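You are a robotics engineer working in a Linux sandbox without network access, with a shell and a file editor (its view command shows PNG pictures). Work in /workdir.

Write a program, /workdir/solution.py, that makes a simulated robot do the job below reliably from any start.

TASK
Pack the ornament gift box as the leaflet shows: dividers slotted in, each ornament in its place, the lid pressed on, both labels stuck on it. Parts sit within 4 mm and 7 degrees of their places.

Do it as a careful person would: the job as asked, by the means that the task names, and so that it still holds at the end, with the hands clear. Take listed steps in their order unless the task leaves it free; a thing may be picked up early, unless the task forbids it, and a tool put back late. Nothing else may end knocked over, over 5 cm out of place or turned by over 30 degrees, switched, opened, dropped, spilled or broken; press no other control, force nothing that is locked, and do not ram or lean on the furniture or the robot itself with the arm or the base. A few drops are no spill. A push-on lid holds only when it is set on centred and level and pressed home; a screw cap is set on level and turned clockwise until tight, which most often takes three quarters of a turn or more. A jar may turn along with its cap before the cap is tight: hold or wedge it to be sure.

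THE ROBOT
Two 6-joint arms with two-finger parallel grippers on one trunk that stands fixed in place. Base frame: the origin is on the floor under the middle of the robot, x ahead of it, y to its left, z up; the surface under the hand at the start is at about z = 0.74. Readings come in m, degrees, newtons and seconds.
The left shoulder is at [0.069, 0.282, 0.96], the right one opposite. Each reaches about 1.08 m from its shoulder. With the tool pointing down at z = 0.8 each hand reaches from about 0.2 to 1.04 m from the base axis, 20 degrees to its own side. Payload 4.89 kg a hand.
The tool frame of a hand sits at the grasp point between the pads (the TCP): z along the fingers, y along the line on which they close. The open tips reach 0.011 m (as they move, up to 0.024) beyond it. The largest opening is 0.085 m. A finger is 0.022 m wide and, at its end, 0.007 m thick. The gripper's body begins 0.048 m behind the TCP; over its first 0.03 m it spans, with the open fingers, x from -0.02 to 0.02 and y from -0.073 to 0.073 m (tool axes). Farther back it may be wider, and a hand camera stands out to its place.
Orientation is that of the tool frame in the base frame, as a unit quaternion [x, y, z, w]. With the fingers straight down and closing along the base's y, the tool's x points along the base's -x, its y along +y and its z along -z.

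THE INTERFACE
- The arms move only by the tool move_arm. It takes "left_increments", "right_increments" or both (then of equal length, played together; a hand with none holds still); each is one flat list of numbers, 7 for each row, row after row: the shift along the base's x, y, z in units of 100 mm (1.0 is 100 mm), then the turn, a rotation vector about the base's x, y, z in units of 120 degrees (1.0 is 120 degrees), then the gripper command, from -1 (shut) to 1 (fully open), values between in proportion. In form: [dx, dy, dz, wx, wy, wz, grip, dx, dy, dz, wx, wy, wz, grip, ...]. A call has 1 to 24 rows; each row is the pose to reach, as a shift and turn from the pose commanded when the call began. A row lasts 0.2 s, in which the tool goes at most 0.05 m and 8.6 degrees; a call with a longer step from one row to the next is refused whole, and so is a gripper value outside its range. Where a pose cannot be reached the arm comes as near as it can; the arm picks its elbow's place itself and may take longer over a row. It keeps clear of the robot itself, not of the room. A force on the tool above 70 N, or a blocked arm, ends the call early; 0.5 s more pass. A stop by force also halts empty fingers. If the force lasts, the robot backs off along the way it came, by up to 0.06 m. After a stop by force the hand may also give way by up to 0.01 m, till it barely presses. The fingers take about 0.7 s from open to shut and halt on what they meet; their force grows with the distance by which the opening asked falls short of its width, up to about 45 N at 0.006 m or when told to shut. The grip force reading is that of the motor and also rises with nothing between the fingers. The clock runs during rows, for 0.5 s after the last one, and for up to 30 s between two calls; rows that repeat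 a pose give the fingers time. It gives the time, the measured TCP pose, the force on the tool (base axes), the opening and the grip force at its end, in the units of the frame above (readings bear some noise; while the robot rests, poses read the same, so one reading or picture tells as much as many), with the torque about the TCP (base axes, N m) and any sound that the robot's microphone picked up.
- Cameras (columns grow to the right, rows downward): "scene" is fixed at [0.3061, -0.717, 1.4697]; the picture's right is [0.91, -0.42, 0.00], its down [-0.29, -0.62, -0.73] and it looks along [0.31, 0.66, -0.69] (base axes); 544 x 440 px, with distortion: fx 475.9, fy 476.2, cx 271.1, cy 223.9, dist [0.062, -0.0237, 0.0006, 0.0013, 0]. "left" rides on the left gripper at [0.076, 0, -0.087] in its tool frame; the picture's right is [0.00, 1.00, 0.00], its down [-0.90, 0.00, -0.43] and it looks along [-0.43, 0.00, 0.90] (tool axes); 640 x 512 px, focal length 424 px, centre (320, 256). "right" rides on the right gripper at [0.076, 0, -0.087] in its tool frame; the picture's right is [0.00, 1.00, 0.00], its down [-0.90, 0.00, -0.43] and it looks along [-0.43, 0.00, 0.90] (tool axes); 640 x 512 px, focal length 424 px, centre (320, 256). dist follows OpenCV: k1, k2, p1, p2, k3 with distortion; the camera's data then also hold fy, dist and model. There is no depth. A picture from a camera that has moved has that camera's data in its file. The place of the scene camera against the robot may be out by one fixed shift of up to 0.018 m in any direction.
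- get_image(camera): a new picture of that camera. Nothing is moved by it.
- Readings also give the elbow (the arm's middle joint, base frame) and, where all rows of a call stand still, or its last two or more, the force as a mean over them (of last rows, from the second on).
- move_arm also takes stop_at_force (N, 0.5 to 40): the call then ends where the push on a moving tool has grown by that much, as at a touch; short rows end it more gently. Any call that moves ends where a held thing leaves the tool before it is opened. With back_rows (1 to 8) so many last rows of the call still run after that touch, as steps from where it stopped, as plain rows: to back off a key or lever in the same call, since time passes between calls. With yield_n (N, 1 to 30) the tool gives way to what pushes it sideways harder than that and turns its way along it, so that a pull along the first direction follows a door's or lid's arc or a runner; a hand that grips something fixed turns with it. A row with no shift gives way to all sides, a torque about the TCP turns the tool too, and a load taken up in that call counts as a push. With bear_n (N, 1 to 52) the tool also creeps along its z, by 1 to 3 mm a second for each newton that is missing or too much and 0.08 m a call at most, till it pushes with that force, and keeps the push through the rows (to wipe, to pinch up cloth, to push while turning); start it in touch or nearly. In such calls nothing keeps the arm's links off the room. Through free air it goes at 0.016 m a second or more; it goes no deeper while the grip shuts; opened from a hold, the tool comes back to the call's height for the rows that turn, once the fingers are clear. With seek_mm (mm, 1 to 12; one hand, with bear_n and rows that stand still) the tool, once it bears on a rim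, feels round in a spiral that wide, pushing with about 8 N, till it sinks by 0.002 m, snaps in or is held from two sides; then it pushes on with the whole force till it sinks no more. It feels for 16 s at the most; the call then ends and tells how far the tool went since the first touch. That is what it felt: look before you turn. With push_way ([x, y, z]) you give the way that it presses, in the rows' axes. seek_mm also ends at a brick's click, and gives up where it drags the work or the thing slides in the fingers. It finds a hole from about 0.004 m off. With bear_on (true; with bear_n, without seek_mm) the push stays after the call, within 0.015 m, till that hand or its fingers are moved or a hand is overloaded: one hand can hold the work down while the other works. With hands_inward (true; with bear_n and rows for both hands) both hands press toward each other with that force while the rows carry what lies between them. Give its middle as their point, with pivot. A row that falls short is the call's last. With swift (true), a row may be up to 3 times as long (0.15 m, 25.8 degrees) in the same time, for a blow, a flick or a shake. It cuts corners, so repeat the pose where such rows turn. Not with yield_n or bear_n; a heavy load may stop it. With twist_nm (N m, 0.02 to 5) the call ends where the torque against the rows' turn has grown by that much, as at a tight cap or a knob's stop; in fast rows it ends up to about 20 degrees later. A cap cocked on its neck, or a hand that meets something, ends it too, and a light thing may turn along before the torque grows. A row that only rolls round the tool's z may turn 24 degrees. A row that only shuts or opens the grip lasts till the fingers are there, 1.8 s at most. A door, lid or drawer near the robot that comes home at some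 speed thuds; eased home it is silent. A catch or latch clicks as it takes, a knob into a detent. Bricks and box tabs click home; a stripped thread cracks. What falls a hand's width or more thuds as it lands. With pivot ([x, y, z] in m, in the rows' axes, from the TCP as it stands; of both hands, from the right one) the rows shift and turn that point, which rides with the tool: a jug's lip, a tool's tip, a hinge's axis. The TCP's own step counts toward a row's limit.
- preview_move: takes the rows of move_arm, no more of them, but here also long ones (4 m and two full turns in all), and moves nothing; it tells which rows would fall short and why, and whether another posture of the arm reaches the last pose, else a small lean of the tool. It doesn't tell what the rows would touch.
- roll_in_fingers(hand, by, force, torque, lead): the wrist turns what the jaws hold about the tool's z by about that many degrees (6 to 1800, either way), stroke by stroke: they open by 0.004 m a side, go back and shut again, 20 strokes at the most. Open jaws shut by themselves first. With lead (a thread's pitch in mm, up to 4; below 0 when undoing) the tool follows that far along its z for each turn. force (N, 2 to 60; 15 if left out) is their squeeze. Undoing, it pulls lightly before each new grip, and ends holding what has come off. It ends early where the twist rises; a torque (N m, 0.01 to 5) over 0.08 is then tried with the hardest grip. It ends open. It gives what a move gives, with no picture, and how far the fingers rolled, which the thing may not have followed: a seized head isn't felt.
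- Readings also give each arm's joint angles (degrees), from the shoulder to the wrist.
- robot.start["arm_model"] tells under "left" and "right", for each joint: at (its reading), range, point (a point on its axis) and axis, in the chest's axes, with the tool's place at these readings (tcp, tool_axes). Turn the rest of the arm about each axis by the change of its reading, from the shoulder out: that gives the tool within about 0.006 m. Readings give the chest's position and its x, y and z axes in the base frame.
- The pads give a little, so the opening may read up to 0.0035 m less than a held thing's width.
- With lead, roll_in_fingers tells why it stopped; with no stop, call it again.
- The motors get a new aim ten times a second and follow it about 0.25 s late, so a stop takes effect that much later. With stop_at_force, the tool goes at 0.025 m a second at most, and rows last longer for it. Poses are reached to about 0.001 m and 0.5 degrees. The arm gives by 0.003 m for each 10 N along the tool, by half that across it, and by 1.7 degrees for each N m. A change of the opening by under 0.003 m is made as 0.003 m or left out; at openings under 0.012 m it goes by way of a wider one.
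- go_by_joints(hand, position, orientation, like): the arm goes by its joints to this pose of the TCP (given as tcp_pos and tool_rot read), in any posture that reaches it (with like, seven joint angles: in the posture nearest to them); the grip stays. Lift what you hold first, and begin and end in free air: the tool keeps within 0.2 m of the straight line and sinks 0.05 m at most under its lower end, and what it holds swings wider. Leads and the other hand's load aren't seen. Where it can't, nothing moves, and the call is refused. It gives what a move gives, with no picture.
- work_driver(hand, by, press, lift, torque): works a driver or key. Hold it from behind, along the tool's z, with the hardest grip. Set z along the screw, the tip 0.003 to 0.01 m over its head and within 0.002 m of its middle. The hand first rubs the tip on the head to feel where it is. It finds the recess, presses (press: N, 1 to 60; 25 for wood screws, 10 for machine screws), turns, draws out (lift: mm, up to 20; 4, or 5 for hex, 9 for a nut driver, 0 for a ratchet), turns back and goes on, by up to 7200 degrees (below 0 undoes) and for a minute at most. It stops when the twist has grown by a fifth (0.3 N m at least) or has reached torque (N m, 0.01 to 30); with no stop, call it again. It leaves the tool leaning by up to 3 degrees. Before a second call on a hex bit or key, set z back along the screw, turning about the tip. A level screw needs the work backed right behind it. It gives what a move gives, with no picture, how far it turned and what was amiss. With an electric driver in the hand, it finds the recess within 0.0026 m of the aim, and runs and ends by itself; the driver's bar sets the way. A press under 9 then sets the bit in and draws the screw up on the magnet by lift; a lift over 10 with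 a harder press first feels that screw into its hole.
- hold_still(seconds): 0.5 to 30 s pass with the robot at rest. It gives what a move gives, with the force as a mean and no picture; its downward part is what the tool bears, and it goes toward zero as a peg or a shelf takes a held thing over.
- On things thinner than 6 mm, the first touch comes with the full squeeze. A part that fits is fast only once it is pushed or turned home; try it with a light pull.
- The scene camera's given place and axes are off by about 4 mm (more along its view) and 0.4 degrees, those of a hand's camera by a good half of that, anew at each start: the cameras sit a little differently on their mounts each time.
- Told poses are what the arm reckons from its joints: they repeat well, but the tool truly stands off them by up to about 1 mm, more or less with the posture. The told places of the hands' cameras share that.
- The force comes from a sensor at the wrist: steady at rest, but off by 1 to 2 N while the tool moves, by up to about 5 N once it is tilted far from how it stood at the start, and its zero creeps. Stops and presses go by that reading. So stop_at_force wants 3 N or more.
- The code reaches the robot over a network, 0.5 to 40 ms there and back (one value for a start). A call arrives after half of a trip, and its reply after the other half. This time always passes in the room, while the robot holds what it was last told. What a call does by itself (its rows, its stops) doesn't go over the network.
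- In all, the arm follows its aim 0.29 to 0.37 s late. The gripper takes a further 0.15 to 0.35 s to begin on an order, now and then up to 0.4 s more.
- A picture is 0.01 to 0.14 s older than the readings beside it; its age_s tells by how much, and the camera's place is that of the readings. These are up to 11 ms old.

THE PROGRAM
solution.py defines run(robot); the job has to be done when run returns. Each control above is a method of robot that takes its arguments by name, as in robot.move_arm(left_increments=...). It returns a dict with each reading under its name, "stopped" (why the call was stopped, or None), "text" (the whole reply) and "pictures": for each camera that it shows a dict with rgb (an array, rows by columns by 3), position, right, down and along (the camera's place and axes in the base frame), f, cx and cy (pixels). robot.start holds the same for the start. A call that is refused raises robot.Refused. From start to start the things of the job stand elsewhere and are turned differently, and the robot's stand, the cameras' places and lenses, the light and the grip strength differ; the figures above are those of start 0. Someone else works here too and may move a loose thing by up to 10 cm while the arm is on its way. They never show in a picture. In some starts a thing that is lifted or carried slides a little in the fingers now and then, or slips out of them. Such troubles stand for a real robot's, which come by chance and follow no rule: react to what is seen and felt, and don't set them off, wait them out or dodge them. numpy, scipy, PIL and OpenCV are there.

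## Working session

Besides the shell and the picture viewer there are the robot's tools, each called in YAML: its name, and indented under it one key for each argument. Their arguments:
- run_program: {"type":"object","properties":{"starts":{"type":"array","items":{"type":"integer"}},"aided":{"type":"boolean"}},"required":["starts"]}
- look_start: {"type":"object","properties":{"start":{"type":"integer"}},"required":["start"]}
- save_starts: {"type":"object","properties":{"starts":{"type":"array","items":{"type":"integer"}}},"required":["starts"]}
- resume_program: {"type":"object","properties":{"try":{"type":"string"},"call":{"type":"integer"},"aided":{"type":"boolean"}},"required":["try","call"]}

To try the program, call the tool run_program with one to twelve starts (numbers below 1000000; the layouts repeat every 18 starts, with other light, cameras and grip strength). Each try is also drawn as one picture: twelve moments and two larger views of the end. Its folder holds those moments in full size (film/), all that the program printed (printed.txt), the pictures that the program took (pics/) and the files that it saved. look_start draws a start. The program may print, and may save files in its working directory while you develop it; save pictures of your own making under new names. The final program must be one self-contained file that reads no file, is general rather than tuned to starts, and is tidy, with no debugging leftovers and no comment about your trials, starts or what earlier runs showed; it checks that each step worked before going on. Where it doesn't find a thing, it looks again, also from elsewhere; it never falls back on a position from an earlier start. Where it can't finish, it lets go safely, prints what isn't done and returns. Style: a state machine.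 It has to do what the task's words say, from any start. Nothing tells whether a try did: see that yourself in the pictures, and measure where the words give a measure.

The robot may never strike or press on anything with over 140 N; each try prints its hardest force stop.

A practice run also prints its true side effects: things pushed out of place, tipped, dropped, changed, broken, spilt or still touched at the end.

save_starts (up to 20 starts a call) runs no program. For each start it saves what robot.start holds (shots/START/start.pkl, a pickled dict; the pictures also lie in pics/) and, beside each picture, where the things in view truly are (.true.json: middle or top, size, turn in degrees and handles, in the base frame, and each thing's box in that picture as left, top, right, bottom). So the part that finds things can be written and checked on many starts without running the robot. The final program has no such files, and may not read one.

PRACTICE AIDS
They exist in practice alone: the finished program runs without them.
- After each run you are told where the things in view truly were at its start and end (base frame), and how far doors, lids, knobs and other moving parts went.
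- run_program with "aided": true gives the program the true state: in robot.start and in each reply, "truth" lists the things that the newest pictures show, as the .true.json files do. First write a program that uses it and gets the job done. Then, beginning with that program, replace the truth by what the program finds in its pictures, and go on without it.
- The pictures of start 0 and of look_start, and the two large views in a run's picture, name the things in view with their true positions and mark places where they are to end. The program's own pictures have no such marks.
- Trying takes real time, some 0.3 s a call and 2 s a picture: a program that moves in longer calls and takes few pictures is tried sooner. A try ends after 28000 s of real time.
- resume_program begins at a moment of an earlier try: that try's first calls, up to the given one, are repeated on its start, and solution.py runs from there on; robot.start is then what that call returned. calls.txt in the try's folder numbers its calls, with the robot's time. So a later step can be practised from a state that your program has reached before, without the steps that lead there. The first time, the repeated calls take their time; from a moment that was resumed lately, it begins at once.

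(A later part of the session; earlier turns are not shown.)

```bash
cd /workdir && cat src/30_arm.py src/40_bench.py src/70_run.py
```

```text
# ------------------------------------------------------------------ arms

class Trouble(Exception):
    """A step did not go as planned."""


@dataclass
class Pose:
    """A tool pose. At `yaw` the hand camera looks that way and the fingers close across it;
    `lean` tips the fingers toward a level direction by its length in degrees."""
    pos: np.ndarray
    yaw: float
    lean: tuple = (0.0, 0.0, 0.0)

    @cached_property
    def axes(self):
        return turn([self.lean[1], -self.lean[0], 0.0]) @ spin(self.yaw) @ DOWNWARD

    def shifted(self, shift):
        return replace(self, pos=self.pos + shift)

    def raised(self, height):
        return self.shifted(height * UP)

    def at_height(self, z):
        return replace(self, pos=at_height(self.pos, z))

    def backed(self, distance):
        return self.shifted(-distance * self.axes[:, 2])

    def toward(self, other, share):
        return Pose(self.pos + share * (other.pos - self.pos), self.yaw + share * (other.yaw - self.yaw),
                    np.add(self.lean, share * np.subtract(other.lean, self.lean)))


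def pose_from(pos, axes, yaw_near):
    tilt = np.degrees(np.arccos(np.clip(-axes[2, 2], -1, 1)))
    lean = flat(axes[:, 2]) * tilt / (length(axes[:2, 2]) + 1e-9)
    upright = turn([-lean[1], lean[0], 0.0]) @ axes
    return Pose(np.array(pos, float), yaw_near + wrap(bearing(-upright[:, 0]) - yaw_near), lean)


def aimed(target, yaw, distance, lean=(0.0, 0.0, 0.0)):
    """The pose from which the hand camera looks straight at a target."""
    pose = Pose(np.zeros(3), yaw, lean)
    return pose.shifted(target - pose.axes @ (CAMERA_AT + distance * CAMERA_ALONG))


def tips_at(point, yaw, lean=(0.0, 0.0, 0.0), opening=0.0):
    """The pose that has the middle between the finger tips at a point."""
    return Pose(np.array(point, float), yaw, lean).backed(tip_reach(opening))


def steps_between(start, end, step, angle):
    """Poses from after `start` to `end`, no farther apart than that step and angle."""
    change = np.degrees(Rotation.from_matrix(end.axes @ start.axes.T).magnitude())
    count = int(max(length(end.pos - start.pos) / step, max(change, abs(end.yaw - start.yaw)) / angle)) + 1
    return [start.toward(end, (k + 1) / count) for k in range(count)]


@lru_cache(maxsize=None)
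def hand_spheres(opening):
    """The hand as rows of x, y, z and radius in tool axes, a safety margin included."""
    tip, half = tip_reach(opening), opening / 2
    section = [(0, 0), (6.5, 0), (6.5, 6), (13, 8), (13, 16), (0, 12), (13, 26), (13, 36), (24, 44)]
    finger = [(x, half + y * MM, tip - z * MM, 0.002) for x in span(0.011, 0.0055) for y, z in section]
    knuckle = [(x, y, z, 0.012) for x in (-0.011, 0.011) for y, z in (
        (half + 0.02, -0.026), (0.038 + 0.3 * opening, -0.045), (0.053 + 0.13 * opening, -0.064), (0.015, -0.055))]
    side = np.array(finger + knuckle)
    return np.vstack([side, side * [1, -1, 1, 1], (0, 0, -0.1, 0.048), (0, 0, -0.14, 0.048), (0, 0, -0.19, 0.05),
                      (0.082, 0, -0.1, 0.034), (0.05, 0, -0.12, 0.03), (-0.035, 0, -0.098, 0.032)])


class Arm:
    """One arm with its gripper and camera."""
    UPPER, FORE, SIDE_STEP, WRIST, HAND = 0.425, 0.392, 0.134, 0.1, 0.242

    def __init__(self, robot, name):
        self.robot, self.name = robot, name
        self.side = 1.0 if name == "left" else -1.0
        self.base = np.array([0.06, 0.42 * self.side, 0.96])
        self.reading = robot.start
        self.partner = None
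        self.mount = np.zeros(6)
        self.grey = None
        self.asked = 0.085
        self.load = None        # while it carries something: spheres round that, in tool axes
        self.park = Pose(np.array([0.4, 0.35 if name == "left" else -0.46, 1.08]), 0.0)
        self.pose = pose_from(*self._measured(), 0.0)

    def _measured(self):
        quaternion = self.reading[self.name + "_tool_rot"]
        return np.array(self.reading[self.name + "_tcp_pos"]), Rotation.from_quat(quaternion).as_matrix()

    @property
    def opening(self):
        return self.reading[self.name + "_gripper_width"]

    @property
    def force(self):
        return np.array(self.reading[self.name + "_ft_force"])

    @property
    def actual(self):
        return pose_from(*self._measured(), self.pose.yaw)

    @property
    def holds(self):
        """Whether something keeps the fingers apart."""
        return self.opening > self.asked + 0.0009

    def outward(self, point):
        """The direction from the arm's base to a point."""
        return bearing(np.asarray(point) - self.base)

    def unwound(self, pose):
        """The same pose, its yaw counted as the wrist has to turn to it."""
        return replace(pose, yaw=self.outward(pose.pos) + wrap(pose.yaw - self.outward(pose.pos)))

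    def joints(self, pose):
        """Elbow, forearm's end and the two wrist joints at a pose; None if it is out of range."""
        axes = pose.axes
        hand_root = pose.pos - self.HAND * axes[:, 2]
        radius = length(flat(hand_root - self.base))
        if radius < 0.25:
            return None
        ahead = heading(self.outward(hand_root) + self.side * np.degrees(np.arcsin(self.SIDE_STEP / radius)))
        left = np.cross(UP, ahead)
        link = np.cross(axes[:, 2], left)
        if length(link) < 0.3:
            return None
        link /= length(link)
        roll = np.degrees(np.arctan2(np.cross(axes[:, 0], link) @ axes[:, 2], -link @ axes[:, 0]))
        wrist = hand_root - self.WRIST * link
        forearm_end = wrist + self.side * self.SIDE_STEP * left
        reach = forearm_end - self.base
        distance = length(reach)
        if not 0.17 < distance < self.UPPER + self.FORE - 0.005 or abs(roll) > 170:
            return None
        bend = np.arccos((self.UPPER ** 2 + distance ** 2 - self.FORE ** 2) / (2 * self.UPPER * distance))
        rise = np.arctan2(reach[2], reach @ ahead) + bend
        elbow = self.base + self.UPPER * (np.cos(rise) * ahead + np.sin(rise) * UP)
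        return elbow, forearm_end, wrist, hand_root

    def spheres(self, pose, opening):
        """Forearm, hand and load at a pose, as rows of centre and radius; None if out of range."""
        joints = self.joints(pose)
        if joints is None:
            return None
        elbow, forearm_end, wrist, hand_root = joints
        links = np.vstack([np.linspace(elbow, forearm_end, 5), wrist, hand_root])
        hand = hand_spheres(round(opening, 3))
        hand = hand if self.load is None else np.vstack([hand, self.load])
        return np.vstack([np.c_[links, np.full(len(links), 0.07)],
                          np.c_[pose.pos + hand[:, :3] @ pose.axes.T, hand[:, 3]]])

    def _rows(self, poses, opening):
        rows = []
        for pose in poses:
            change = Rotation.from_matrix(pose.axes @ self.pose.axes.T).as_rotvec(degrees=True)
            rows += [*(pose.pos - self.pose.pos) / 0.1, *change / 120, np.clip(opening / 0.0425 - 1, -1, 1)]
        return {self.name + "_increments": [float(value) for value in rows]}

    def _play(self, poses, opening, **options):
        """One call with a row for each pose. Returns why it stopped early, or None."""
        self.reading = self.partner.reading = self.robot.move_arm(**self._rows(poses, opening), **options)
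        start, stopped = self.pose, self.reading["stopped"]
        self.pose, self.asked = poses[-1], opening
        if stopped:
            self.partner.pose, self.pose = self.partner.actual, self.actual
        if stopped and "on the row's line" in stopped:
            self.pose = min(steps_between(start, poses[-1], 0.0002, 5), key=self.distance)
        return stopped

    def distance(self, pose):
        return length(pose.pos - self.reading[self.name + "_tcp_pos"])

    def reaches(self, *poses):
        """Whether the robot says that it can go through these poses."""
        path = [self.pose, *poses]
        rows = [row for a, b in zip(path, path[1:]) for row in steps_between(a, b, 0.4, 60)]
        try:
            return "every row is in reach" in self.robot.preview_move(**self._rows(rows, self.asked))["text"]
        except self.robot.Refused:
            return False

    def follow(self, *poses, step=0.045, opening=None, rest=1, **options):
        """Goes through the poses in straight lines. Returns why it stopped early, or None."""
        path = [self.pose, *poses]
        rows = [row for a, b in zip(path, path[1:]) for row in steps_between(a, b, step, 7.5)] + path[-1:] * rest
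        while rows:
            part, rows = rows[:22], rows[22:]
            stopped = self._play(part, self.asked if opening is None else opening, **options)
            if stopped and "left the tool" in stopped and (self.load is None or self.holds):
                nearest = min(range(len(part)), key=lambda k: length(part[k].pos - self.pose.pos)
                              + 0.002 * abs(part[k].yaw - self.pose.yaw))
                rows = steps_between(self.pose, part[nearest], step, 7.5) + part[nearest + 1:] + rows
            elif stopped:
                return stopped
        return None

    def go(self, *poses, **options):
        """As `follow`, where nothing should be in the way."""
        stopped = self.follow(*poses, **options)
        if not stopped and self.distance(self.pose) > 0.002:
            stopped = self.follow(self.pose)
        if not stopped and self.distance(self.pose) > 0.002:
            self.pose = self.actual
            stopped = self.follow(poses[-1], step=0.01)
        if stopped:
            raise Trouble(f"the {self.name} arm {stopped.split(';')[0]}")
        if self.distance(self.pose) > 0.004:
            self.pose = self.actual
            raise Trouble(f"the {self.name} arm fell short")

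    def touch(self, pose, force, step=0.004):
        """Goes slowly to a pose; True if it met something with that force on the way."""
        stopped = self.follow(pose, step=step, rest=0, stop_at_force=force)
        if stopped and "force" not in stopped:
            raise Trouble(f"the {self.name} arm {stopped.split(';')[0]}")
        return bool(stopped)

    def wipe(self, stroke, force):
        """Goes sideways by a stroke, pressing down with that force, and lifts off."""
        self.follow(self.pose.shifted(stroke), step=max(0.002, length(stroke) / 20), bear_n=force, push_way=[0, 0, -1])
        self.follow(self.pose.raised(0.05), step=0.012, rest=2)
        self.pose = self.actual

    def grip(self, opening):
        """Sets the fingers; opening them ends the carrying of a load."""
        if opening > self.asked:
            self.load = None
        self._play([self.pose] * 2, opening)

    def squeeze(self, opening, pose):
        """Closes the fingers on something at a pose and waits until they have come to rest."""
        for _ in range(6):
            before = self.opening
            if not self._play(steps_between(self.pose, pose, 0.004, 5)[:20] + [pose], opening) \
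                    and abs(self.opening - before) < 0.0004:
                return

    def look(self):
        picture = self.robot.get_image(camera=self.name)["pictures"][self.name]
        return View(picture, self.opening, self.mount, self.grey)


@dataclass
class Hold:
    """How a thing sits in the fingers: the tool's pose in the thing's own frame."""
    tool: Pose

    @staticmethod
    def of(frame, pose):
        return Hold(pose_from(frame.local(pose.pos), frame.axes.T @ pose.axes, pose.yaw - frame.yaw))

    def pose(self, arm, frame):
        """The tool's pose with the thing at a frame."""
        return arm.unwound(pose_from(frame.place(self.tool.pos), frame.axes @ self.tool.axes, 0.0))

    def frame(self, pose):
        """Where the thing is, with the tool at a pose."""
        axes = pose.axes @ self.tool.axes.T
        return frame_from(pose.pos - axes @ self.tool.pos, axes)

    def load(self, points, radius):
        """Spheres round these points of the thing, in tool axes."""
        return np.c_[(np.asarray(points) - self.tool.pos) @ self.tool.axes, np.full(len(points), radius)]


# ------------------------------------------------------------------ the workplace

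CRUISE = 0.88
OPEN = 0.085
WORLD = Frame(np.zeros(3), 0.0)


def block(frame, middle, half, rounding=0.0, rise=0.0):
    """An obstacle: a box with rounded edges, its +x end raised by `rise` degrees."""
    return np.r_[frame.place(middle), (spin(frame.yaw) @ turn([0.0, -rise, 0.0])).ravel(), half, rounding]


def clearance(blocks, spheres):
    """The least gap between some blocks and some spheres."""
    if spheres is None:
        return -np.inf
    local = (spheres[:, :3] - blocks[:, None, :3]) @ blocks[:, 3:12].reshape(-1, 3, 3)
    beyond = np.abs(local) - blocks[:, None, 12:15]
    distance = np.linalg.norm(np.maximum(beyond, 0), axis=-1) + np.minimum(beyond.max(-1), 0)
    return float((distance - blocks[:, 15:] - spheres[:, 3]).min())


class Bench:
    """The two arms and all that is known of the table."""
    SURVEY = [("right", 0.55, -0.36), ("left", 0.48, 0.3), ("left", 0.86, 0.3),
              ("right", 0.88, -0.36), ("right", 0.82, -0.03), ("right", 0.48, -0.03)]

    def __init__(self, robot):
        self.arms = {name: Arm(robot, name) for name in ("left", "right")}
        self.arm = self.arms["right"]       # the one at work
        self.arm.partner, self.arms["left"].partner = self.arms["left"], self.arm
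        self.tray = self.rack = self.leaflet = self.dispenser = self.lid = self.left_wall = None
        self.racked = list(RACK)
        self.slotted = []                   # half length and place of the dividers in the tray
        self.things = []                    # ornaments that are not packed
        self.packed = []                    # places in the tray that are filled
        self.views = []                     # of the last survey
        self.surveys = 0
        self.label_turn = None              # which way round the labels go on

    # ---- obstacles

    def leaflet_block(self):
        return block(self.leaflet, LEAFLET_RISE / 2 + (0.05, 0, -0.031), (0.157, 0.212, 0.06), rise=58.3)

    def room(self, arm, other_at=None):
        """The tall obstacles for an arm; the other arm is parked unless its pose is given."""
        other = arm.partner
        spheres = other.spheres(other_at or other.park, 0.0)
        return np.array([block(WORLD, (0.0, 0, 0.4), (0.15, 0.6, 0.41)), self.leaflet_block(),
                         block(WORLD, (0.6, self.left_wall + 0.5, 1), (1, 0.5, 1)),
                         block(self.leaflet, (0.7, 0, 0), (0.5, 1, 1))]
                        + [block(WORLD, s[:3], (0, 0, 0), s[3]) for s in spheres if s[3] > 0.01])

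    def dividers(self, but=None):
        """Frame, half sizes and middle of the dividers that stand in the rack or the tray."""
        return ([(self.rack, (slot[0], 0.0015, 0.018), (0, slot[1], -0.018)) for slot in self.racked if slot is not but]
                + [(self.in_tray(place), (half, 0.0015, 0.018), (0, 0, -0.018)) for half, place in self.slotted])

    def clutter(self, but=None, level=TABLE):
        """The table, taken to be at that level, and the low things on it."""
        blocks = [block(WORLD, (0.6, 0, level - 0.101), (1, 1, 0.1)),
                  block(self.dispenser, (-0.012, 0, -0.02), (0.04, 0.06, 0.02)),
                  block(self.rack, (0, 0, -0.035), (0.053, 0.044, 0.007)),
                  block(self.tray, (0, 0, -0.042), (0.112, 0.082, 0.001))]
        blocks += [block(frame, middle, half) for frame, half, middle in self.dividers(but)]
        blocks += [block(self.tray, (x, 0, -0.022), (0.0015, 0.082, 0.022)) for x in (-0.1105, 0.1105)]
        blocks += [block(self.tray, (0, y, -0.022), (0.112, 0.0015, 0.022)) for y in (-0.0805, 0.0805)]
        if self.lid and self.lid is not but:
            blocks += [block(self.lid, (0, 0, -0.015), (0.114, 0.084, 0.015)), block(self.lid, (0, 0, 0), (0, 0, 0), 0.024)]
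        for thing in self.things + [Thing(kind, self.in_tray(place)) for kind, place in self.packed]:
            half = SHAPES[thing.kind].half
            if thing is not but:
                blocks.append(block(thing.frame, (0, 0, 0), (max(half[0] - 0.75 * half[1], 0) * (thing.kind not in BALLS), 0, 0), half[1]))
        return np.array(blocks)

    def known_lines(self):
        """The ends of the edges of the tray, the rack and the dividers that stand in them."""
        boxes = [(self.tray, (0.112, 0.082, 0.022), (0, 0, -0.022)), (self.tray, (0.109, 0.079, 0.02), (0, 0, -0.02)),
                 (self.rack, (0.053, 0.044, 0.007), (0, 0, -0.035))]
        boxes += [(self.rack, (0.053, 0.002, 0.0), (0, y, -0.028)) for _, y in RACK]
        return np.array([frame.place([edge.start, edge.end]) for frame, half, middle in boxes + self.dividers()
                         for edge in box_edges(np.array(half), middle)])

    def in_tray(self, place):
        """The frame at (x, y, height over the tray's floor, yaw) of the tray."""
        return Frame(at_height(self.tray.place((place[0], place[1], 0.0)), FLOOR + place[2]), self.tray.yaw + place[3])

    # ---- moving

    def route(self, arm, goal, blocks, start=None):
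        """Poses that take an arm clear over the table to a goal; None if there are none."""
        start = start or arm.pose

        def gap(pose):
            return clearance(blocks, arm.spheres(pose, arm.asked))

        def is_free(a, b):
            return all(gap(pose) >= least for pose in steps_between(a, b, 0.025, 15))

        def ways_up(pose):
            raised = [pose.at_height(max(pose.pos[2], z)).shifted(-pull * heading(arm.outward(pose.pos)))
                      for z, pull in ((CRUISE, 0), (CRUISE, 0.03), (CRUISE, 0.07), (0.95, 0), (0.95, 0.1), (1.03, 0.18))]
            return (top for top in raised if is_free(pose, top))

        least = min(0.0, gap(goal), max(gap(start), -0.05)) - MM
        if least == -np.inf:
            return None
        for via in ([], [arm.park.at_height(0.98).shifted((0.1, -0.1 * arm.side, 0))]):
            for first in ways_up(start):
                for last in ways_up(goal):
                    path = [first, *via, last]
                    if all(is_free(a, b) for a, b in zip(path, path[1:])):
                        return path + [goal]
        return None

    def make_way(self, arm):
        """Parks the other arm."""
        other = arm.partner
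        if length(other.pose.pos - other.park.pos) > 0.01:
            self.travel(other, other.park, arm.pose)

    def travel(self, arm, goal, other_at=None, **options):
        """Takes an arm to a pose, after parking the other one unless that stays at `other_at`."""
        if other_at is None:
            self.make_way(arm)
        self.arm = arm
        path = self.route(arm, goal, np.vstack([self.room(arm, other_at), self.clutter()]))
        if path is None:
            raise Trouble(f"the {arm.name} arm has no free way")
        arm.go(*path, **options)

    def is_free(self, arm, poses, opening, blocks):
        return all(clearance(blocks, arm.spheres(pose, opening)) >= 0 for pose in poses)

    def nearer_first(self, point):
        return sorted(self.arms.values(), key=lambda arm: length(arm.base - point) - 0.1 * (arm is self.arm))

    # ---- looking

    def viewpoints(self, arm, point, distance, slant=0.0, yaws=None):
        """Free poses from which an arm sees a point; first those that look down at it with that slant."""
        blocks = np.vstack([self.room(arm), self.clutter()])
        yaws = arm.outward(point) + span(150, 30) if yaws is None else yaws
        choices = [(abs(25 + pitch - slant) + 0.06 * abs(yaw - arm.pose.yaw), yaw, pitch)
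                   for yaw in yaws for pitch in (-22, -10, 0, 12, 25, 38)]
        for _, yaw, pitch in sorted(choices):
            pose = arm.unwound(aimed(point, yaw, distance, pitch * heading(yaw)))
            if self.is_free(arm, [pose], OPEN, blocks):
                yield pose

    def look_at(self, point, distance=0.22, arm=None, **options):
        """A close picture of a point, taken with an empty hand."""
        for arm in [arm] if arm else self.nearer_first(point):
            for pose in self.viewpoints(arm, point, distance, **options):
                if self.route(arm, pose, self.room(arm)):
                    self.travel(arm, pose, opening=OPEN, rest=2)
                    return arm.look()
        raise Trouble("no arm can look there")

    def look_round(self, point, turned=0.0):
        """Slanting pictures of a point from four sides, as far as the arms can go."""
        arm, views = self.nearer_first(point)[0], []
        for yaw in arm.outward(point) + wrap(turned, 90) / 2 + np.array([-135, -45, 45, 135]):
            with suppress(Trouble):
                views.append(self.look_at(point, 0.32, arm, slant=28, yaws=yaw + span(30, 15)))
        return views

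    def survey(self):
        """Pictures of the whole table from high up, each time from somewhat other places."""
        shift = 0.05 * heading(140 * self.surveys) * (self.surveys > 0)
        views = {name: [] for name in self.arms}
        for arm in (self.arm, self.arm.partner):
            if self.rack:
                self.travel(arm, arm.park, arm.partner.pose)
            arm.go(arm.pose.at_height(max(arm.pose.pos[2], 1.08)), opening=0.0 if self.surveys % 2 else OPEN)
        for (name, x, y), (next_name, *_) in zip(self.SURVEY, self.SURVEY[1:] + self.SURVEY[1:2]):
            arm = self.arms[name]
            poses = [aimed((x, y, TABLE) + shift * (1, 0.4, 0), 0.0, 0.48, (lean, 0.0, 0.0)) for lean in range(-20, 20, 4)]
            arm.go(next(pose for pose in poses if arm.joints(pose.raised(0.01))), rest=2)
            views[name].append(arm.look())
            if name != next_name:
                arm.go(arm.park)
        for name, arm in self.arms.items():
            arm.grey = table_grey(views[name]) if arm.grey is None else arm.grey
            for view in views[name]:
                view.grey = arm.grey
        self.views = views["right"] + views["left"]
        self.surveys += 1

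    def is_on_table(self, pos, view):
        """Not if what is seen there is printed on the leaflet or off the table."""
        sight = np.c_[np.linspace(view.pos, pos, 40), np.zeros(40)]
        return (clearance(self.leaflet_block()[None], sight) > 0 and pos[1] < self.left_wall
                and -0.62 < self.leaflet.local(pos)[0] < 0.2)

    def is_ornament(self, thing, view):
        """Not if it is the lid's bow or already packed."""
        pos = thing.frame.pos
        taken = [self.in_tray(place).pos for _, place in self.packed]
        taken += [view.on_level(view.project(self.lid.pos + 0.012 * UP), pos[2])] if self.lid else []
        return self.is_on_table(pos, view) and all(length(flat(pos - p)) > 0.02 for p in taken)

    def note(self, view):
        """Brings the list of ornaments up to date with a picture."""
        spotted = [thing for thing in spot_ornaments(view) if self.is_ornament(thing, view)]

        def same(a, b):
            reach = SHAPES[a.kind].half[0] * (0.8 if max(a.blur, b.blur) > 1 else 0.3) + 0.012
            return SHAPES[a.kind].colour == SHAPES[b.kind].colour and length(flat(a.frame.pos - b.frame.pos)) < reach

        for old in list(self.things):
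            new = next((thing for thing in spotted if same(old, thing)), None)
            if new and new.blur > old.blur + 0.1:
                spotted.remove(new)
            elif new or (view.sees(old.extent()).all() and length(view.pos - old.frame.pos) < old.blur + 0.1):
                self.things.remove(old)
        self.things += spotted

    def track_tray(self, *views, reach=0.005):
        """Measures the tray anew; False unless the pictures show it about where it was."""
        _, frame = home_in(views, TRAY_FINE, self.tray, reach, 400 * reach)
        share, frame = fit_outline(views, TRAY_FINE, frame, both_ways=True)
        if share > 0.3:
            self.tray = frame
        return share > 0.3

    def measure_tray(self, arm):
        """Measures the tray from straight above, with an empty hand."""
        if not self.track_tray(self.look_at(self.tray.pos, 0.28, arm, slant=10)):
            self.refind_tray(arm)

    def refind_tray(self, arm):
        """Looks for the tray round its last place, with whatever the hand holds."""
        views = []
        for pose in itertools.islice(self.viewpoints(arm, self.tray.pos, 0.36, slant=15), 0, 8, 4):
            self.travel(arm, pose, rest=2)
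            views.append(arm.look())
        spots = self.tray.pos + corners(span(0.14, 0.01), span(0.14, 0.01), (0.0,))
        score, frame = scan(views, TRAY_ROUGH, spots, self.tray.yaw + span(85, 5), 0.01)
        if score < 0.3:
            raise Trouble("the tray is not to be seen")
        self.tray = fit_outline(views, TRAY_FINE, home_in(views, TRAY_FINE, frame, 0.004, 2.0)[1])[1]

    def free_spots(self):
        """Bare places on the table where a thing can be put down for a while."""
        spots = corners(np.arange(max(0.34, self.leaflet.pos[0] - 0.52), 0.85, 0.03), np.arange(-0.4, 0.4, 0.03), (TABLE,))
        around = corners(span(0.045, 0.015), span(0.045, 0.015), (0.0,))
        blocks = np.vstack([self.clutter()[1:], self.leaflet_block()])
        bare = []
        for spot in spots:
            kraft = [v.lookup(v.colours["kraft"], v.project(spot + around)).mean()
                     for v in self.views if v.sees(spot + around).all()]
            gap = clearance(blocks, np.r_[spot + 0.015 * UP, 0.0][None])
            if kraft and min(kraft) < 0.03 and gap > 0.065:
                bare.append((length(spot - self.tray.pos) - 4 * min(gap, 0.1), tuple(spot)))
        return [np.array(spot) for _, spot in sorted(bare)]


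# ------------------------------------------------------------------ the state machine

PATIENCE = {State.SEARCH: 3, State.MAKE_ROOM: 4, State.SET_ASIDE: 6, State.RECOVER: 5}      # visits to a state within one step


def agenda(bench):
    """The steps in the leaflet's order."""
    ornaments = [("pine cone", "cone", 83.7, 24.8, 0), ("yarn ball", "yarn", 84, -24.8, 0),
                 ("gold bauble", "gold", 84, -61.3, 0), ("red bauble", "red", 84, 61.3, 0),
                 ("cinnamon bundle", "cinnamon", 0, 60.4, 0), ("berry sprig", "sprig", 0, 21.7, 0)]
    long = Divider(bench, "the long divider", RACK[0], 0.0)
    return [Survey(bench),
            long,
            Divider(bench, "the first short divider", RACK[1], 0.0573, long),
            Divider(bench, "the second short divider", RACK[2], -0.0573, long),
            *(Ornament(bench, f"the {which} {name}", kind, sign * x, sign * y, yaw + 90 - 90 * sign)
              for name, kind, x, y, yaw in ornaments for which, sign in (("first", 1), ("second", -1))),
            Lid(bench),
            Label(bench, "the price label", 0),
            Label(bench, "the caution label", 1)]


def carry_out(step):
    """Runs a step from state to state, until it is done, has to wait or is given up. False if it is given up."""
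    state, reason = State.FIND, "it was not found"
    while state not in (State.DONE, State.WAIT):
        step.visits[state] += 1
        if step.visits[state] > PATIENCE.get(state, 10):
            step.over, step.flaw = True, reason
            return False
        try:
            state = getattr(step, state.value)()
        except Trouble as trouble:
            reason, state = str(trouble), State.RECOVER
            print(f"{step.name}: {reason}")
    step.over = state is State.DONE
    return True


def run(robot):
    bench = Bench(robot)
    steps = agenda(bench)
    while step := next((step for step in steps if not step.over), None):
        if not carry_out(step):
            with suppress(Trouble):
                step.let_go()
            if step.vital:
                break
    for arm in (bench.arm, bench.arm.partner):
        with suppress(Trouble):
            if arm.pose.pos[2] < arm.park.pos[2] - 0.05:
                bench.travel(arm, arm.park, arm.partner.pose)
    undone = [f"{step.name} ({step.flaw or 'not begun'})" for step in steps if step.flaw or not step.over]
    print("Not done: " + "; ".join(undone) if undone else "The box is packed.")
```

```bash
cd /workdir && cat src/55_ornament.py; cat harness.py
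```

```text
@dataclass
class Push:
    """A push across a cell, in millimetres: with the back of the shut fingers, or with one pad of the open hand."""
    start: float            # y of the pushing face
    end: float
    height: float = 3.0     # of the finger tip over the tray's floor
    opening: float = 0.0
    lean: float = 0.0


@dataclass
class Way:
    """How one kind of ornament is handled, in millimetres. The cells leave no room for the fingers
    round its place, so it is set down beside it and pushed, or let go from a little higher."""
    width: float            # between the pads
    squeeze: float          # the opening asked for
    release: float
    depth: float            # of the finger tips beyond its middle
    along: tuple            # places along it where it can be gripped
    down_y: float           # where it is set down
    drop: float = 0.0
    push: Push = None


WAYS = {
    "cone": Way(29.6, 26.6, 32, 5, (-4,), 32, push=Push(49.5, 39.3)),
    "yarn": Way(31, 23, 37, 4, (0,), 33.5, push=Push(52, 40.8)),
    "gold": Way(35, 32, 37, 4.5, (0,), 60.9, drop=28),
    "red": Way(35, 32, 37, 4.5, (0,), 60.9, drop=28),
    "cinnamon": Way(28, 24, 31, 5, (0, 15, -15, 28, -28), 49.5, push=Push(32, 48.2)),
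    "sprig": Way(25, 22, 31.5, 1, (0, -12, 12), 29.6, drop=7.5, push=Push(45, 34.7, 21, 65, 12)),
}
CAP_TILT = 50.0


class Ornament(Step):
    """Puts one ornament of a kind in its place: x, y (mm) and yaw in the tray."""
    vital = False

    def __init__(self, bench, name, kind, x, y, yaw):
        super().__init__(bench, name)
        self.kind, self.shape, self.way = kind, SHAPES[kind], WAYS[kind]
        self.place_in_tray = (x * MM, y * MM, self.shape.rest, yaw)
        self.thing = self.cap = self.view = None
        self.lying = None       # where it is thought to lie in its cell
        self.pushed_to = None

    # ---- finding it

    def measure(self, views, frame, any_way=False, **plays):
        """Its frame near a rough one; None if nothing fits there."""
        turns = {"cone": np.arange(0, 360, 45), "sprig": (0, 180)}.get(self.kind, (0,)) if any_way else (0,)
        share, frame = max((fit_ornament(views, self.kind, frame.moved((0, 0, t)), **plays) for t in turns),
                           key=lambda fit: fit[0])
        if self.kind == "sprig":
            berries, by_berries = match_berries(views, frame)
            if berries > 0.45:
                across = by_berries.local(frame.pos)[1]
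                frame = Frame(by_berries.place((0, across * (abs(across) > 0.003), 0)), by_berries.yaw)
        return frame if share > 0.5 else None

    def find(self):
        bench = self.bench
        likely = [t for t in bench.things if t.kind == self.kind
                  or (SHAPES[t.kind].colour == self.shape.colour and t.blur > 0.3)]
        if not likely:
            return State.SEARCH
        wanted = min(likely, key=lambda t: (t.kind != self.kind) + length(t.frame.pos - bench.tray.pos))
        bench.things.remove(wanted)
        self.view = bench.look_at(wanted.frame.pos)
        bench.note(self.view)
        near = [t for t in bench.things if t.kind == self.kind and length(t.frame.pos - wanted.frame.pos) < 0.04]
        if not near:
            return State.FIND
        self.thing = min(near, key=lambda t: t.blur + length(t.frame.pos - wanted.frame.pos))
        start = self.view.on_level(self.view.project(self.thing.frame.pos), TABLE + 0.002 + self.shape.rest)
        frame = self.measure([self.view], Frame(start, self.thing.frame.yaw), True, z_play=0.3)
        if frame is None:
            bench.things.remove(self.thing)
            return State.FIND
        self.thing.frame = frame
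        self.cap = self.look_for_cap() if self.kind in BAUBLES else None
        return State.PICK

    def look_for_cap(self):
        """The direction of a bauble's cap: seen from above or else from the sides. None if it does not show."""
        bench, arm, views, centre = self.bench, self.bench.arm, [self.view], self.thing.frame.pos

        def look_from(yaws, slant):
            pose = next(bench.viewpoints(arm, centre, 0.17, slant, yaws), None)
            if pose and self.can_go(arm, pose):
                bench.travel(arm, pose, rest=2)
                views.append(arm.look())
                return (self.measure(views, self.thing.frame, z_play=3) or self.thing.frame).pos
            return centre

        cap, low = find_cap(self.view, self.kind, centre), (0.0, None)
        for yaw in arm.outward(centre) + np.array([0, 80, 155, -155, -80]):
            if cap is None and low[0] < 0.2:
                centre = look_from(yaw + span(15, 15), 63)
                cap, low = find_cap(views[-1], self.kind, centre), find_low_cap(views, centre)
        if cap is None:
            return low[1] if low[0] > 0.06 else None
        if squareness(views[-1], centre, cap) < 0.77:
            centre = look_from(bearing(-cap) + span(30, 15), min(np.degrees(np.arccos(cap[2])), 63))
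            caps = [(view, find_cap(view, self.kind, centre)) for view in views]
            seen = [(squareness(view, centre, way), k) for k, (view, way) in enumerate(caps) if way is not None]
            cap = caps[max(seen)[1]][1] if seen else cap
        return cap

    # ---- choosing a grip

    def holding(self, twist, lean=(0.0, 0.0, 0.0), along=0.0, depth=None):
        depth = self.way.depth if depth is None else depth
        return Hold(Pose(np.array([along * MM, 0.0, 0.0]), twist, lean).backed(tip_reach(self.way.width * MM) - depth * MM))

    def upright_grips(self, arm, frame, cap):
        """Picks after which the hand can put it straight down in the tray, each with its hold."""
        if cap is not None:
            first = np.cross(cap, (1.0, 0.01, 0.0) if cap[2] > 0.99 else UP)
            for angle, twist in itertools.product(range(0, 360, 15), (0, 180)):
                across = turn(cap * angle) @ first / length(first)
                hold = self.holding(twist)
                axes = np.column_stack([np.cross(across, cap), across, cap]) @ turn([0.0, -CAP_TILT, 0.0])
                pick = pose_from(frame.pos + axes @ hold.tool.pos, axes @ hold.tool.axes, 0.0)
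                if length(pick.lean) < 58 and abs(across[2]) < 0.3:
                    yield arm.unwound(pick), hold
        else:
            for along, twist in itertools.product(self.way.along, (0, 180)):
                hold = self.holding(twist, along=along)
                for yaw in range(0, 360, 15) if self.kind in BALLS else (0,):
                    yield hold.pose(arm, frame.moved((0, 0, yaw))), hold

    def openings(self):
        return 2 * self.shape.half[1] + np.array([0.016, 0.008])

    def set_down(self, turned=0.0):
        x, y, z, yaw = self.place_in_tray
        return self.bench.in_tray((x, np.sign(y) * self.way.down_y * MM, z + self.way.drop * MM, yaw + turned))

    def plan_direct(self, frame, cap):
        bench = self.bench
        clutter = bench.clutter(self.thing, max(TABLE, frame.pos[2] - self.shape.rest))
        for arm in bench.nearer_first(frame.pos):
            room, moves, ends = bench.room(arm), [], {}
            blocks = np.vstack([room, clutter])
            for (pick, hold), turned in itertools.product(self.upright_grips(arm, frame, cap),
                                                          (0, 180) if self.kind == "cinnamon" else (0,)):
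                put = hold.pose(arm, self.set_down(turned))
                key = tuple(np.r_[put.pos, put.yaw].round(4))
                if key not in ends:
                    around = [put.shifted(y * heading(put.yaw + 90)) for y in (-0.035, 0.035)]
                    ends[key] = bench.is_free(arm, around + [put.at_height(CRUISE)], 0.03, room)
                for opening in self.openings() if ends[key] else ():
                    gap = self.grasp_gap(arm, pick, opening, self.way.width * MM, blocks)
                    if gap >= 0:
                        turns = abs(pick.yaw - arm.outward(pick.pos)) + abs(put.yaw - arm.outward(put.pos))
                        cost = 0.00002 * turns + 0.3 * abs(hold.tool.pos[0]) - opening - min(gap, 0.006)
                        moves.append((cost, len(moves), Move(arm, pick, opening, hold, turn=turned), put))
                        break
            for _, _, move, put in sorted(moves)[:6]:
                if self.can_go(arm, move.pick.backed(0.05), put.at_height(CRUISE)):
                    return move
        return None

    def any_grips(self):
        """All grips with which it can be moved, the plainest first: the hold as the fingers come down and as they
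        have closed, the opening that this takes in addition, and how far a finger may give way on the table."""
        leans = [np.zeros(3)] + [size * heading(way) for size in (12, 22, 32, 40, 48) for way in range(0, 360, 30)]
        twists = range(0, 360, 30) if self.kind in BALLS else (0, 180)
        for skew, depth, give in ((0, 4, 0), (0, 0, 0), (25, 3, 0), (-25, 3, 0), (45, 2, 0), (-45, 2, 0), (0, -1, 5.5)):
            for lean, along, twist in itertools.product(leans, self.way.along, twists):
                if not (skew and self.kind in BALLS):
                    yield (self.holding(twist + skew, lean, along, depth),
                           self.holding(twist, lean @ spin(skew), along, depth),
                           0.036 * np.tan(np.radians(abs(skew))), give * MM)

    def plan_aside(self):
        """A move to a free place on the table; if it can be, one from where it can be taken straight to the tray."""
        bench, frame, width = self.bench, self.thing.frame, self.way.width * MM
        clutter = bench.clutter(self.thing, max(TABLE, frame.pos[2] - self.shape.rest))
        spots = bench.free_spots()
        spots = spots[:3] + spots[3::max(1, len(spots) // 8)]
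        arms = [(arm, np.vstack([bench.room(arm), clutter]), np.vstack([bench.room(arm), bench.clutter(self.thing)]))
                for arm in bench.nearer_first(frame.pos)]
        halfway = None
        for (taking, hold, wider, give), (arm, here, there) in itertools.product(self.any_grips(), arms):
            pick = taking.pose(arm, frame)
            holds = [self.holding(0, (pitch, 0.0, 0.0)) for pitch in (0, 18, -45)] if self.kind in BALLS else [hold]
            if self.cap is not None:
                least = 0.35 if halfway else min(0.35, self.cap[2] - 0.03)
                holds = [held for held in holds if held.tool.axes[2] @ pick.axes.T @ self.cap > least]
            opening = holds and arm.joints(pick) and next(
                (o for o in self.openings() + wider if self.grasp_gap(arm, pick.backed(give), o, width, here) >= 0), None)
            if not opening or not self.can_go(arm, pick.backed(0.05)):
                continue
            for held, spot, yaw in itertools.product(holds, spots, span(135, 45)):
                aside = Frame(spot + self.shape.rest * UP, arm.outward(spot) + yaw - held.tool.yaw)
                put = held.pose(arm, aside)
                cap = None if self.cap is None else put.axes @ pick.axes.T @ self.cap
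                if (self.grasp_gap(arm, put.backed(1.2 * give), self.way.release * MM + 0.004, width, there) >= 0
                        and self.can_go(arm, pick.backed(0.05), put.backed(0.05))):
                    halfway = halfway or Move(arm, pick, opening, held, aside)
                    if cap is not None and cap[2] < 0.35:
                        break
                    if self.plan_direct(aside, cap):
                        return Move(arm, pick, opening, held, aside)
        return halfway

    # ---- moving it

    def pick(self):
        planned = self.thing.frame
        self.move = move = self.plan_direct(planned, self.cap) or self.plan_aside()
        if move is None:
            raise Trouble("no arm can take it")
        view = self.hover()
        frame = self.measure([self.view, view], planned, z_play=3)
        again = frame and self.measure([view], frame, z_play=0.01)
        if again is None or length(again.pos - frame.pos) > 0.003 or length(flat(frame.pos - planned.pos)) > 0.005:
            self.bench.note(view)
            return State.FIND
        frame = Frame(frame.pos, planned.yaw) if self.kind in BALLS else frame
        move.pick = Hold.of(planned, move.pick).pose(move.arm, frame)
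        reach = self.shape.half[0] - self.shape.half[1]
        self.come_down()
        self.take(self.way.squeeze * MM, (0.018, 0.04), np.linspace((-reach, 0, 0), (reach, 0, 0), 5), 0.02)
        self.bench.things.remove(self.thing)
        self.lift()
        return State.SET_ASIDE if move.aside else State.PLACE

    def set_aside(self):
        bench, move, arm = self.bench, self.move, self.move.arm
        put = move.hold.pose(arm, move.aside)
        bench.travel(arm, put.raised(0.035))
        if not arm.holds:
            raise Trouble("it has slipped out of the fingers")
        arm.touch(put, 4)
        arm.grip(self.way.release * MM + 0.004)
        arm.go(put.backed(0.05), step=0.012, rest=0)
        bench.things.append(Thing(self.kind, move.aside))
        return State.FIND

    def place(self):
        move, arm = self.move, self.move.arm
        if move.aside:
            return State.SET_ASIDE
        view = self.show_tray(move.hold.pose(arm, self.set_down(move.turn)).at_height(CRUISE - 0.02))
        expected = move.hold.frame(arm.actual)
        share, frame = fit_ornament([view], self.kind, expected, yaw_play=0.3, z_play=0.01)
        slide = expected.local(frame.pos)[0]
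        if share > 0.8 and abs(slide) > 0.005 and self.kind not in BAUBLES:
            move.hold = Hold.of(Frame(expected.place((slide, 0, 0)), expected.yaw), arm.actual)
        put = move.hold.pose(arm, self.set_down(move.turn))
        arm.go(put.at_height(RIM + 0.045), rest=0)
        return self.lower(put)

    def lower(self, put):
        """Sets it down in its cell and draws the hand out."""
        arm = self.move.arm
        if arm.touch(put, 4) and arm.pose.pos[2] > put.pos[2] + (0.005 if self.way.drop else 0.012):
            raise Trouble("it met something on the way down")
        arm.grip(self.way.release * MM)
        arm.go(put.at_height(RIM + 0.04), step=0.008, rest=0)
        self.lying, self.pushed_to = self.set_down().moved((0, 0, 0, -self.way.drop)), None
        return State.CHECK

    # ---- bringing it to its exact place

    def error(self):
        """How far it lies from its place: along the cell and outward (mm), and turned (degrees)."""
        goal = self.bench.in_tray(self.place_in_tray)
        along, across, _ = (self.lying.pos - goal.pos) @ spin(self.bench.tray.yaw) / MM
        turned = 0.0 if self.kind in BALLS else wrap(self.lying.yaw - goal.yaw)
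        return along, across * np.sign(self.place_in_tray[1]), turned

    def check(self):
        bench = self.bench
        if self.lying is None:
            return State.FIND
        view = bench.look_at(self.lying.pos + 0.3 * flat(bench.tray.pos - self.lying.pos), 0.25, self.move.arm)
        before = bench.tray
        if not bench.track_tray(view):
            bench.refind_tray(bench.arm)
            self.lying = Frame(bench.tray.place(before.local(self.lying.pos)), self.lying.yaw + bench.tray.yaw - before.yaw)
            return State.CHECK
        bench.note(view)
        frame = self.measure([view], self.lying, z_play=0.01)
        if frame is None or length(frame.pos - self.lying.pos) > 0.02:
            self.lying = None
            return State.FIND
        self.lying = frame
        bench.things = [t for t in bench.things if SHAPES[t.kind].colour != self.shape.colour
                        or (np.abs(frame.local(t.frame.pos)) > self.shape.half)[:2].any()]
        along, across, turned = self.error()
        if self.way.push and (self.is_short() or self.is_off_line()):
            return State.CORRECT
        bench.packed.append((self.kind, self.place_in_tray))
        self.judge(np.hypot(along, across), turned)
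        return State.DONE

    def is_short(self):
        push = self.way.push
        return self.error()[1] * np.sign(push.start - push.end) > 1.8

    def is_off_line(self):
        """Whether a push would not do, and there is still room for the fingers round it."""
        along, across, turned = self.error()
        near_set_down = abs(across + abs(self.place_in_tray[1]) / MM - self.way.down_y) < 3
        return near_set_down and (abs(along) > 2.2 or abs(turned) > 6)

    def correct(self):
        return self.shift() if self.is_off_line() else self.push()

    def shift(self):
        """Takes it again where it lies and sets it down in line with its place."""
        move, arm = self.move, self.move.arm
        along, _, turned = self.error()
        move.hold = self.holding(round(move.hold.tool.yaw / 180) * 180, along=min(self.way.along, key=abs))
        put = move.hold.pose(arm, self.set_down(move.turn))
        pick = replace(put, yaw=put.yaw + turned).shifted(along * MM * heading(self.bench.tray.yaw))
        self.bench.travel(arm, pick.at_height(RIM + 0.04), opening=self.way.release * MM, rest=3)
        if arm.touch(pick, 5) and arm.pose.pos[2] > pick.pos[2] + 0.004:
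            raise Trouble("the fingers met something beside it")
        arm.squeeze(self.way.squeeze * MM, arm.pose)
        arm.go(pick.raised(0.003), put.raised(0.003), step=0.002)
        return self.lower(put)

    def push(self):
        """Pushes it across its cell; a further push goes as much farther as is still missing."""
        arm, push = self.move.arm, self.way.push
        x, y, _, yaw = self.place_in_tray
        direction, across = np.sign(push.end - push.start), self.error()[1]
        end = push.end if self.pushed_to is None else self.pushed_to - across
        start = push.start if push.opening else end + across - 3 * direction
        outward = np.sign(y) * heading(self.bench.tray.yaw + 90)

        def pose(face):
            at = self.bench.in_tray((x + self.way.along[0] * MM * np.cos(np.radians(yaw)),
                                     np.sign(y) * face * MM, push.height * MM, 0))
            down = self.move.hold.tool.yaw + self.set_down(self.move.turn).yaw
            hand = arm.unwound(tips_at(at.pos, down, push.lean * direction * outward, push.opening * MM))
            sideways = hand.axes[:, 1] * np.sign(hand.axes[:, 1] @ outward) * direction
            return hand.shifted(sideways * MM * (push.opening / 2 if push.opening else -13))

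        self.bench.travel(arm, pose(start).backed(0.045), opening=push.opening * MM, rest=4)
        if arm.touch(pose(start), 5) and arm.pose.pos[2] > pose(start).pos[2] + 0.004:
            raise Trouble("the fingers met something beside it")
        arm.go(pose(end), step=0.001)
        arm.go(pose(end - direction), pose(end - direction).backed(0.05), step=0.012, rest=0)
        self.lying, self.pushed_to = self.lying.moved((*(-across * outward[:2]), 0)), end
        return State.CHECK
# development wrapper: logs states, compares with truth when aided
import sys; sys.path.insert(0,'/workdir')
import core, pickle, time, traceback, os, json
from core import *
np.set_printoptions(precision=1,suppress=True,linewidth=200)
KIND={'red bauble':'red','gold bauble':'gold','red yarn ball':'yarn','gilded pine cone':'cone','berry sprig':'sprig','cinnamon bundle':'cinnamon'}
class Spy:
    def __init__(s,robot): s._r=robot; s.n=0; s.pics=0; s.truth=None; s.t=0; s.log=open('moves.txt','w')
    def __getattr__(s,k):
        v=getattr(s._r,k)
        if k in('move_arm','get_image','preview_move','hold_still'):
            def f(**kw):
                r=v(**kw); s.n+=1
                if k=='get_image': s.truth=r.get('truth'); s.pics+=1
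                if k=='preview_move' and 'every row is in reach' not in r['text']: print('      preview',s.n,r['text'][:330].replace('\n',' '))
                if k=='move_arm':
                    s.t=r['time']
                    h='left' if 'left_increments' in kw else 'right'
                    if r['stopped'] and 'as much as was asked' not in r['stopped']: print('      !',s.n,r['stopped'][:90],'w %.1f'%(r[h+'_gripper_width']*1000))
                    print(s.n,h[0],'t%.0f'%s.t,np.array(r[h+'_tcp_pos'])*1000,'F',np.array(r[h+'_ft_force']),'T',np.array(r[h+'_wrist_torque'])*1000,'w %.1f'%(r[h+'_gripper_width']*1000),'rows',len(kw[h+'_increments'])//7,'stop',kw.get('stop_at_force'),(r['stopped'] or '')[:60],file=s.log,flush=True)
                    if r.get('heard'): print('      heard',s.n,r['heard'])
                return r
            return f
        return v
def tframe(x):
    k=KIND.get(x['name']); c=np.array(x['centre'],float)
    return Frame(c,x['yaw']-(90 if k in('cone','sprig') else 0))
def ttray(spy,b):
    t=[x for x in spy.truth or [] if 'kraft tray' in x['name']]
    return t and Frame(at_height(t[0]['centre'],RIM),b.tray.yaw+wrap(t[0]['yaw']-b.tray.yaw,180))
def run(robot,first=0,restore=None,hook=None,last=99,lost=None,drop=False,droplid=None,film=False,only=None):
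    spy=Spy(robot); S={}; real=sys.stdout; sys.stdout=open('log.txt','w',buffering=1)
    look=Arm.look
    def look2(a):
        v=look(a); v.call=spy.n; S['v']=v
        pickle.dump(dict(rgb=v.rgb.astype(np.uint8),f=v.f,cx=v.centre[0],cy=v.centre[1],position=v.told_pos,right=v.told_axes[:,0],down=v.told_axes[:,1],along=v.told_axes[:,2],opening=a.opening,mount=a.mount,grey=a.grey,truth=spy.truth,pose=(a.actual.pos,a.actual.yaw,a.actual.lean),tray=S['b'].tray and (S['b'].tray.pos,S['b'].tray.yaw),tag=S.get('tag')),open('v%04d.pkl'%spy.n,'wb'))
        return v
    Arm.look=look2
    play=Arm._play
    def play2(a,poses,opening,**kw):
        if film and S.get('tag',('',''))[1]=='place' and 'label' in S['tag'][0] and a.pose.pos[2]<.83 and a.partner.pose.pos[2]<.86:
            r=play(a,poses,opening,**kw); (a if bool(length(a.pose.lean)) and not a is S['b'].arm else a.partner).look(); return r
        return play(a,poses,opening,**kw)
    Arm._play=play2
    ag=core.agenda
    def agenda2(b):
        S['b']=b; steps=ag(b)
        if restore:
            d=pickle.load(open(restore,'rb')); spy.n=d.pop('n')
            for n,(m,g,ask,p) in d.pop('arms').items(): a=b.arms[n]; a.mount,a.grey,a.asked=m,g,ask; a.pose=pose_from(*a._measured(),p)
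            b.arm=b.arms[d.pop('arm')]; b.racked=[r for r in RACK if r in d['racked']]; d.pop('racked'); b.__dict__.update(d)
        if restore: b.slotted=[(s.half,s.place_in_tray) for s in steps[1:min(first,4)]]
        if lost: b.racked=list(RACK[first:]); steps[first].frame=Frame(np.array([*lost,TABLE]),0.); steps[first].left_at=steps[first].frame.pos
        if drop:
            for st in steps[1:4]:
                def place(st=st,f=st.place):
                    if hasattr(st,'dropped'): return f()
                    st.dropped=1; arm=st.move.arm; rng=np.random.default_rng(int(abs(b.tray.pos[0])*1e6)+len(b.racked))
                    goal=st.move.hold.pose(arm,b.in_tray(st.place_in_tray).moved((0,0,st.move.turn))).at_height(CRUISE-.02)
                    b.travel(arm,arm.pose.at_height(CRUISE).toward(goal,rng.uniform(.1,1)),rest=0); l=arm.load; arm.grip(.03); arm.grip(0.); arm.load=l
                    raise Trouble('test drop')
                st.place=place
        if droplid:
            def place(st=steps[16],f=steps[16].place):
                if hasattr(st,'dropped'): return f()
                st.dropped=1; arm=st.move.arm; rng=np.random.default_rng(int(abs(b.tray.pos[0])*1e6))
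                goal=st.move.hold.pose(arm,st.goal(st.move.turn,.07)).at_height(CRUISE)
                b.travel(arm,arm.pose.at_height(CRUISE).toward(goal,rng.uniform(*droplid)),rest=0); l=arm.load; arm.grip(.06); arm.grip(.031); arm.load=l
                raise Trouble('test drop')
            steps[16].place=place
        for i,st in enumerate(steps):
            st.i=i
            for name in [s.value for s in State if hasattr(st,s.value)]:
                def wrapd(st=st,name=name,f=getattr(st,name)):
                    S['tag']=(st.name,name); print('--',st.name,name,file=spy.log); n0=spy.n; t0=time.process_time()
                    if name=='find' and not hasattr(st,'begun'):
                        st.begun=1; print('#%d %s  @%d t=%.0f'%(st.i,st.name,spy.n,spy.t))
                        d={k:v for k,v in b.__dict__.items() if k not in('arms','arm')}; d['n']=spy.n; d['arm']=b.arm.name; d['arms']={n:(a.mount,a.grey,a.asked,a.pose.yaw) for n,a in b.arms.items()}
                        if st.i: pickle.dump({**d,'views':[slim(v) for v in b.views]},open('state%02d.pkl'%st.i,'wb'))
                    try: r=f()
                    finally: pass
                    o=''
                    m=st.move
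                    if name=='pick' and m: o+=' %s lean %.0f yaw %.0f open %.0f w %.1f %s'%(m.arm.name,length(m.pick.lean),m.pick.yaw,m.opening*1000,m.arm.opening*1000,'ASIDE' if m.aside else '')
                    if name=='find' and isinstance(st,Divider) and st.slot not in b.racked and st.frame:
                        c=st.frame.place((0,0,-.018)); xs=[x for x in spy.truth or [] if x['name'].endswith(' divider')]
                        o+=' LOOSE p%.0f r%.0f z%.0f'%(st.frame.pitch,st.frame.roll,(c[2]-TABLE)*1000)
                        if xs: x=min(xs,key=lambda x:length(c-x['centre'])); o+=' e%.1f t%d'%(length(c-x['centre'])*1000,x['tilt'])
                    if name=='find' and isinstance(st,Lid) and b.lid: o+=' lid %s y%.0f p%.1f r%.1f'%(b.lid.pos*1000,b.lid.yaw,b.lid.pitch,b.lid.roll)
                    if name=='check' and getattr(st,'lying',None): o+=' err %s'%np.array(st.error())
                    if st.i==0 and name=='check': o+=' %s %s lid %s'%(b.arms['left'].mount,b.arms['right'].mount,b.lid)
                    if name=='check' and hasattr(st,'seen'): o+=' seen %.2f %s %.1f'%st.seen
                    if name=='check' and isinstance(st,Label):
                        lid=[x for x in spy.truth or [] if 'lid' in x['name']]; lab=[x for x in spy.truth or [] if ('price','caution')[st.index] in x['name']]
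                        if lid and lab:
                            g=st.goal(st.index,b.label_turn); L=Frame(np.array(lid[0]['centre'],float),g.yaw+wrap(lid[0]['yaw']-g.yaw,180))
                            o+=' LAB %s'%np.r_[(L.local(lab[0]['centre'])[:2]-st.PLACES[st.index])*1000,wrap(lab[0]['yaw']-L.yaw,180)]
                    T=b.tray and ttray(spy,b)
                    if T and name in('check','place'):
                        o+=' trayerr %s'%np.r_[T.local(b.tray.pos)[:2]*1000,b.tray.yaw-T.yaw]
                        if isinstance(st,Ornament) and name=='check':
                            g=b.in_tray(st.place_in_tray); G=Frame(T.place((*st.place_in_tray[:2],0)),T.yaw+st.place_in_tray[3]); sg=np.array([1,np.sign(st.place_in_tray[1])])
                            xs=[x for x in spy.truth if KIND.get(x['name'])==st.kind and length(flat(G.local(x['centre'])))<.03]
                            for x in xs: o+=' TRUE %s tilt %s'%(np.r_[((x['centre']-G.pos)@spin(T.yaw))[:2]*1000*sg,0 if st.kind in BALLS else wrap(tframe(x).yaw-G.yaw,180 if st.kind=='cinnamon' else 360)],x['tilt'])
                    if hook: o+=hook(st,name,r,spy,S) or ''
                    print('   %s>%s @%d cpu %.0f%s'%(name,r.value,spy.n,time.process_time()-t0,o))
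                    return r
                setattr(st,name,wrapd)
        return [steps[i] for i in only] if only else steps[first:last+1]
    core.agenda=agenda2
    try: core.run(spy)
    except Exception: traceback.print_exc(file=sys.stdout)
    finally: core.agenda=ag; Arm.look=look; Arm._play=play
    print('calls',spy.n,'pics',spy.pics,'t',spy.t); sys.stdout=real; L=open('log.txt').read().splitlines(); print('\n'.join(L[-2:])[-400:])
def slim(v):
    import copy; w=copy.copy(v); w.__dict__.pop('colours',None); w.rgb=v.rgb.astype(np.uint8); return w
```

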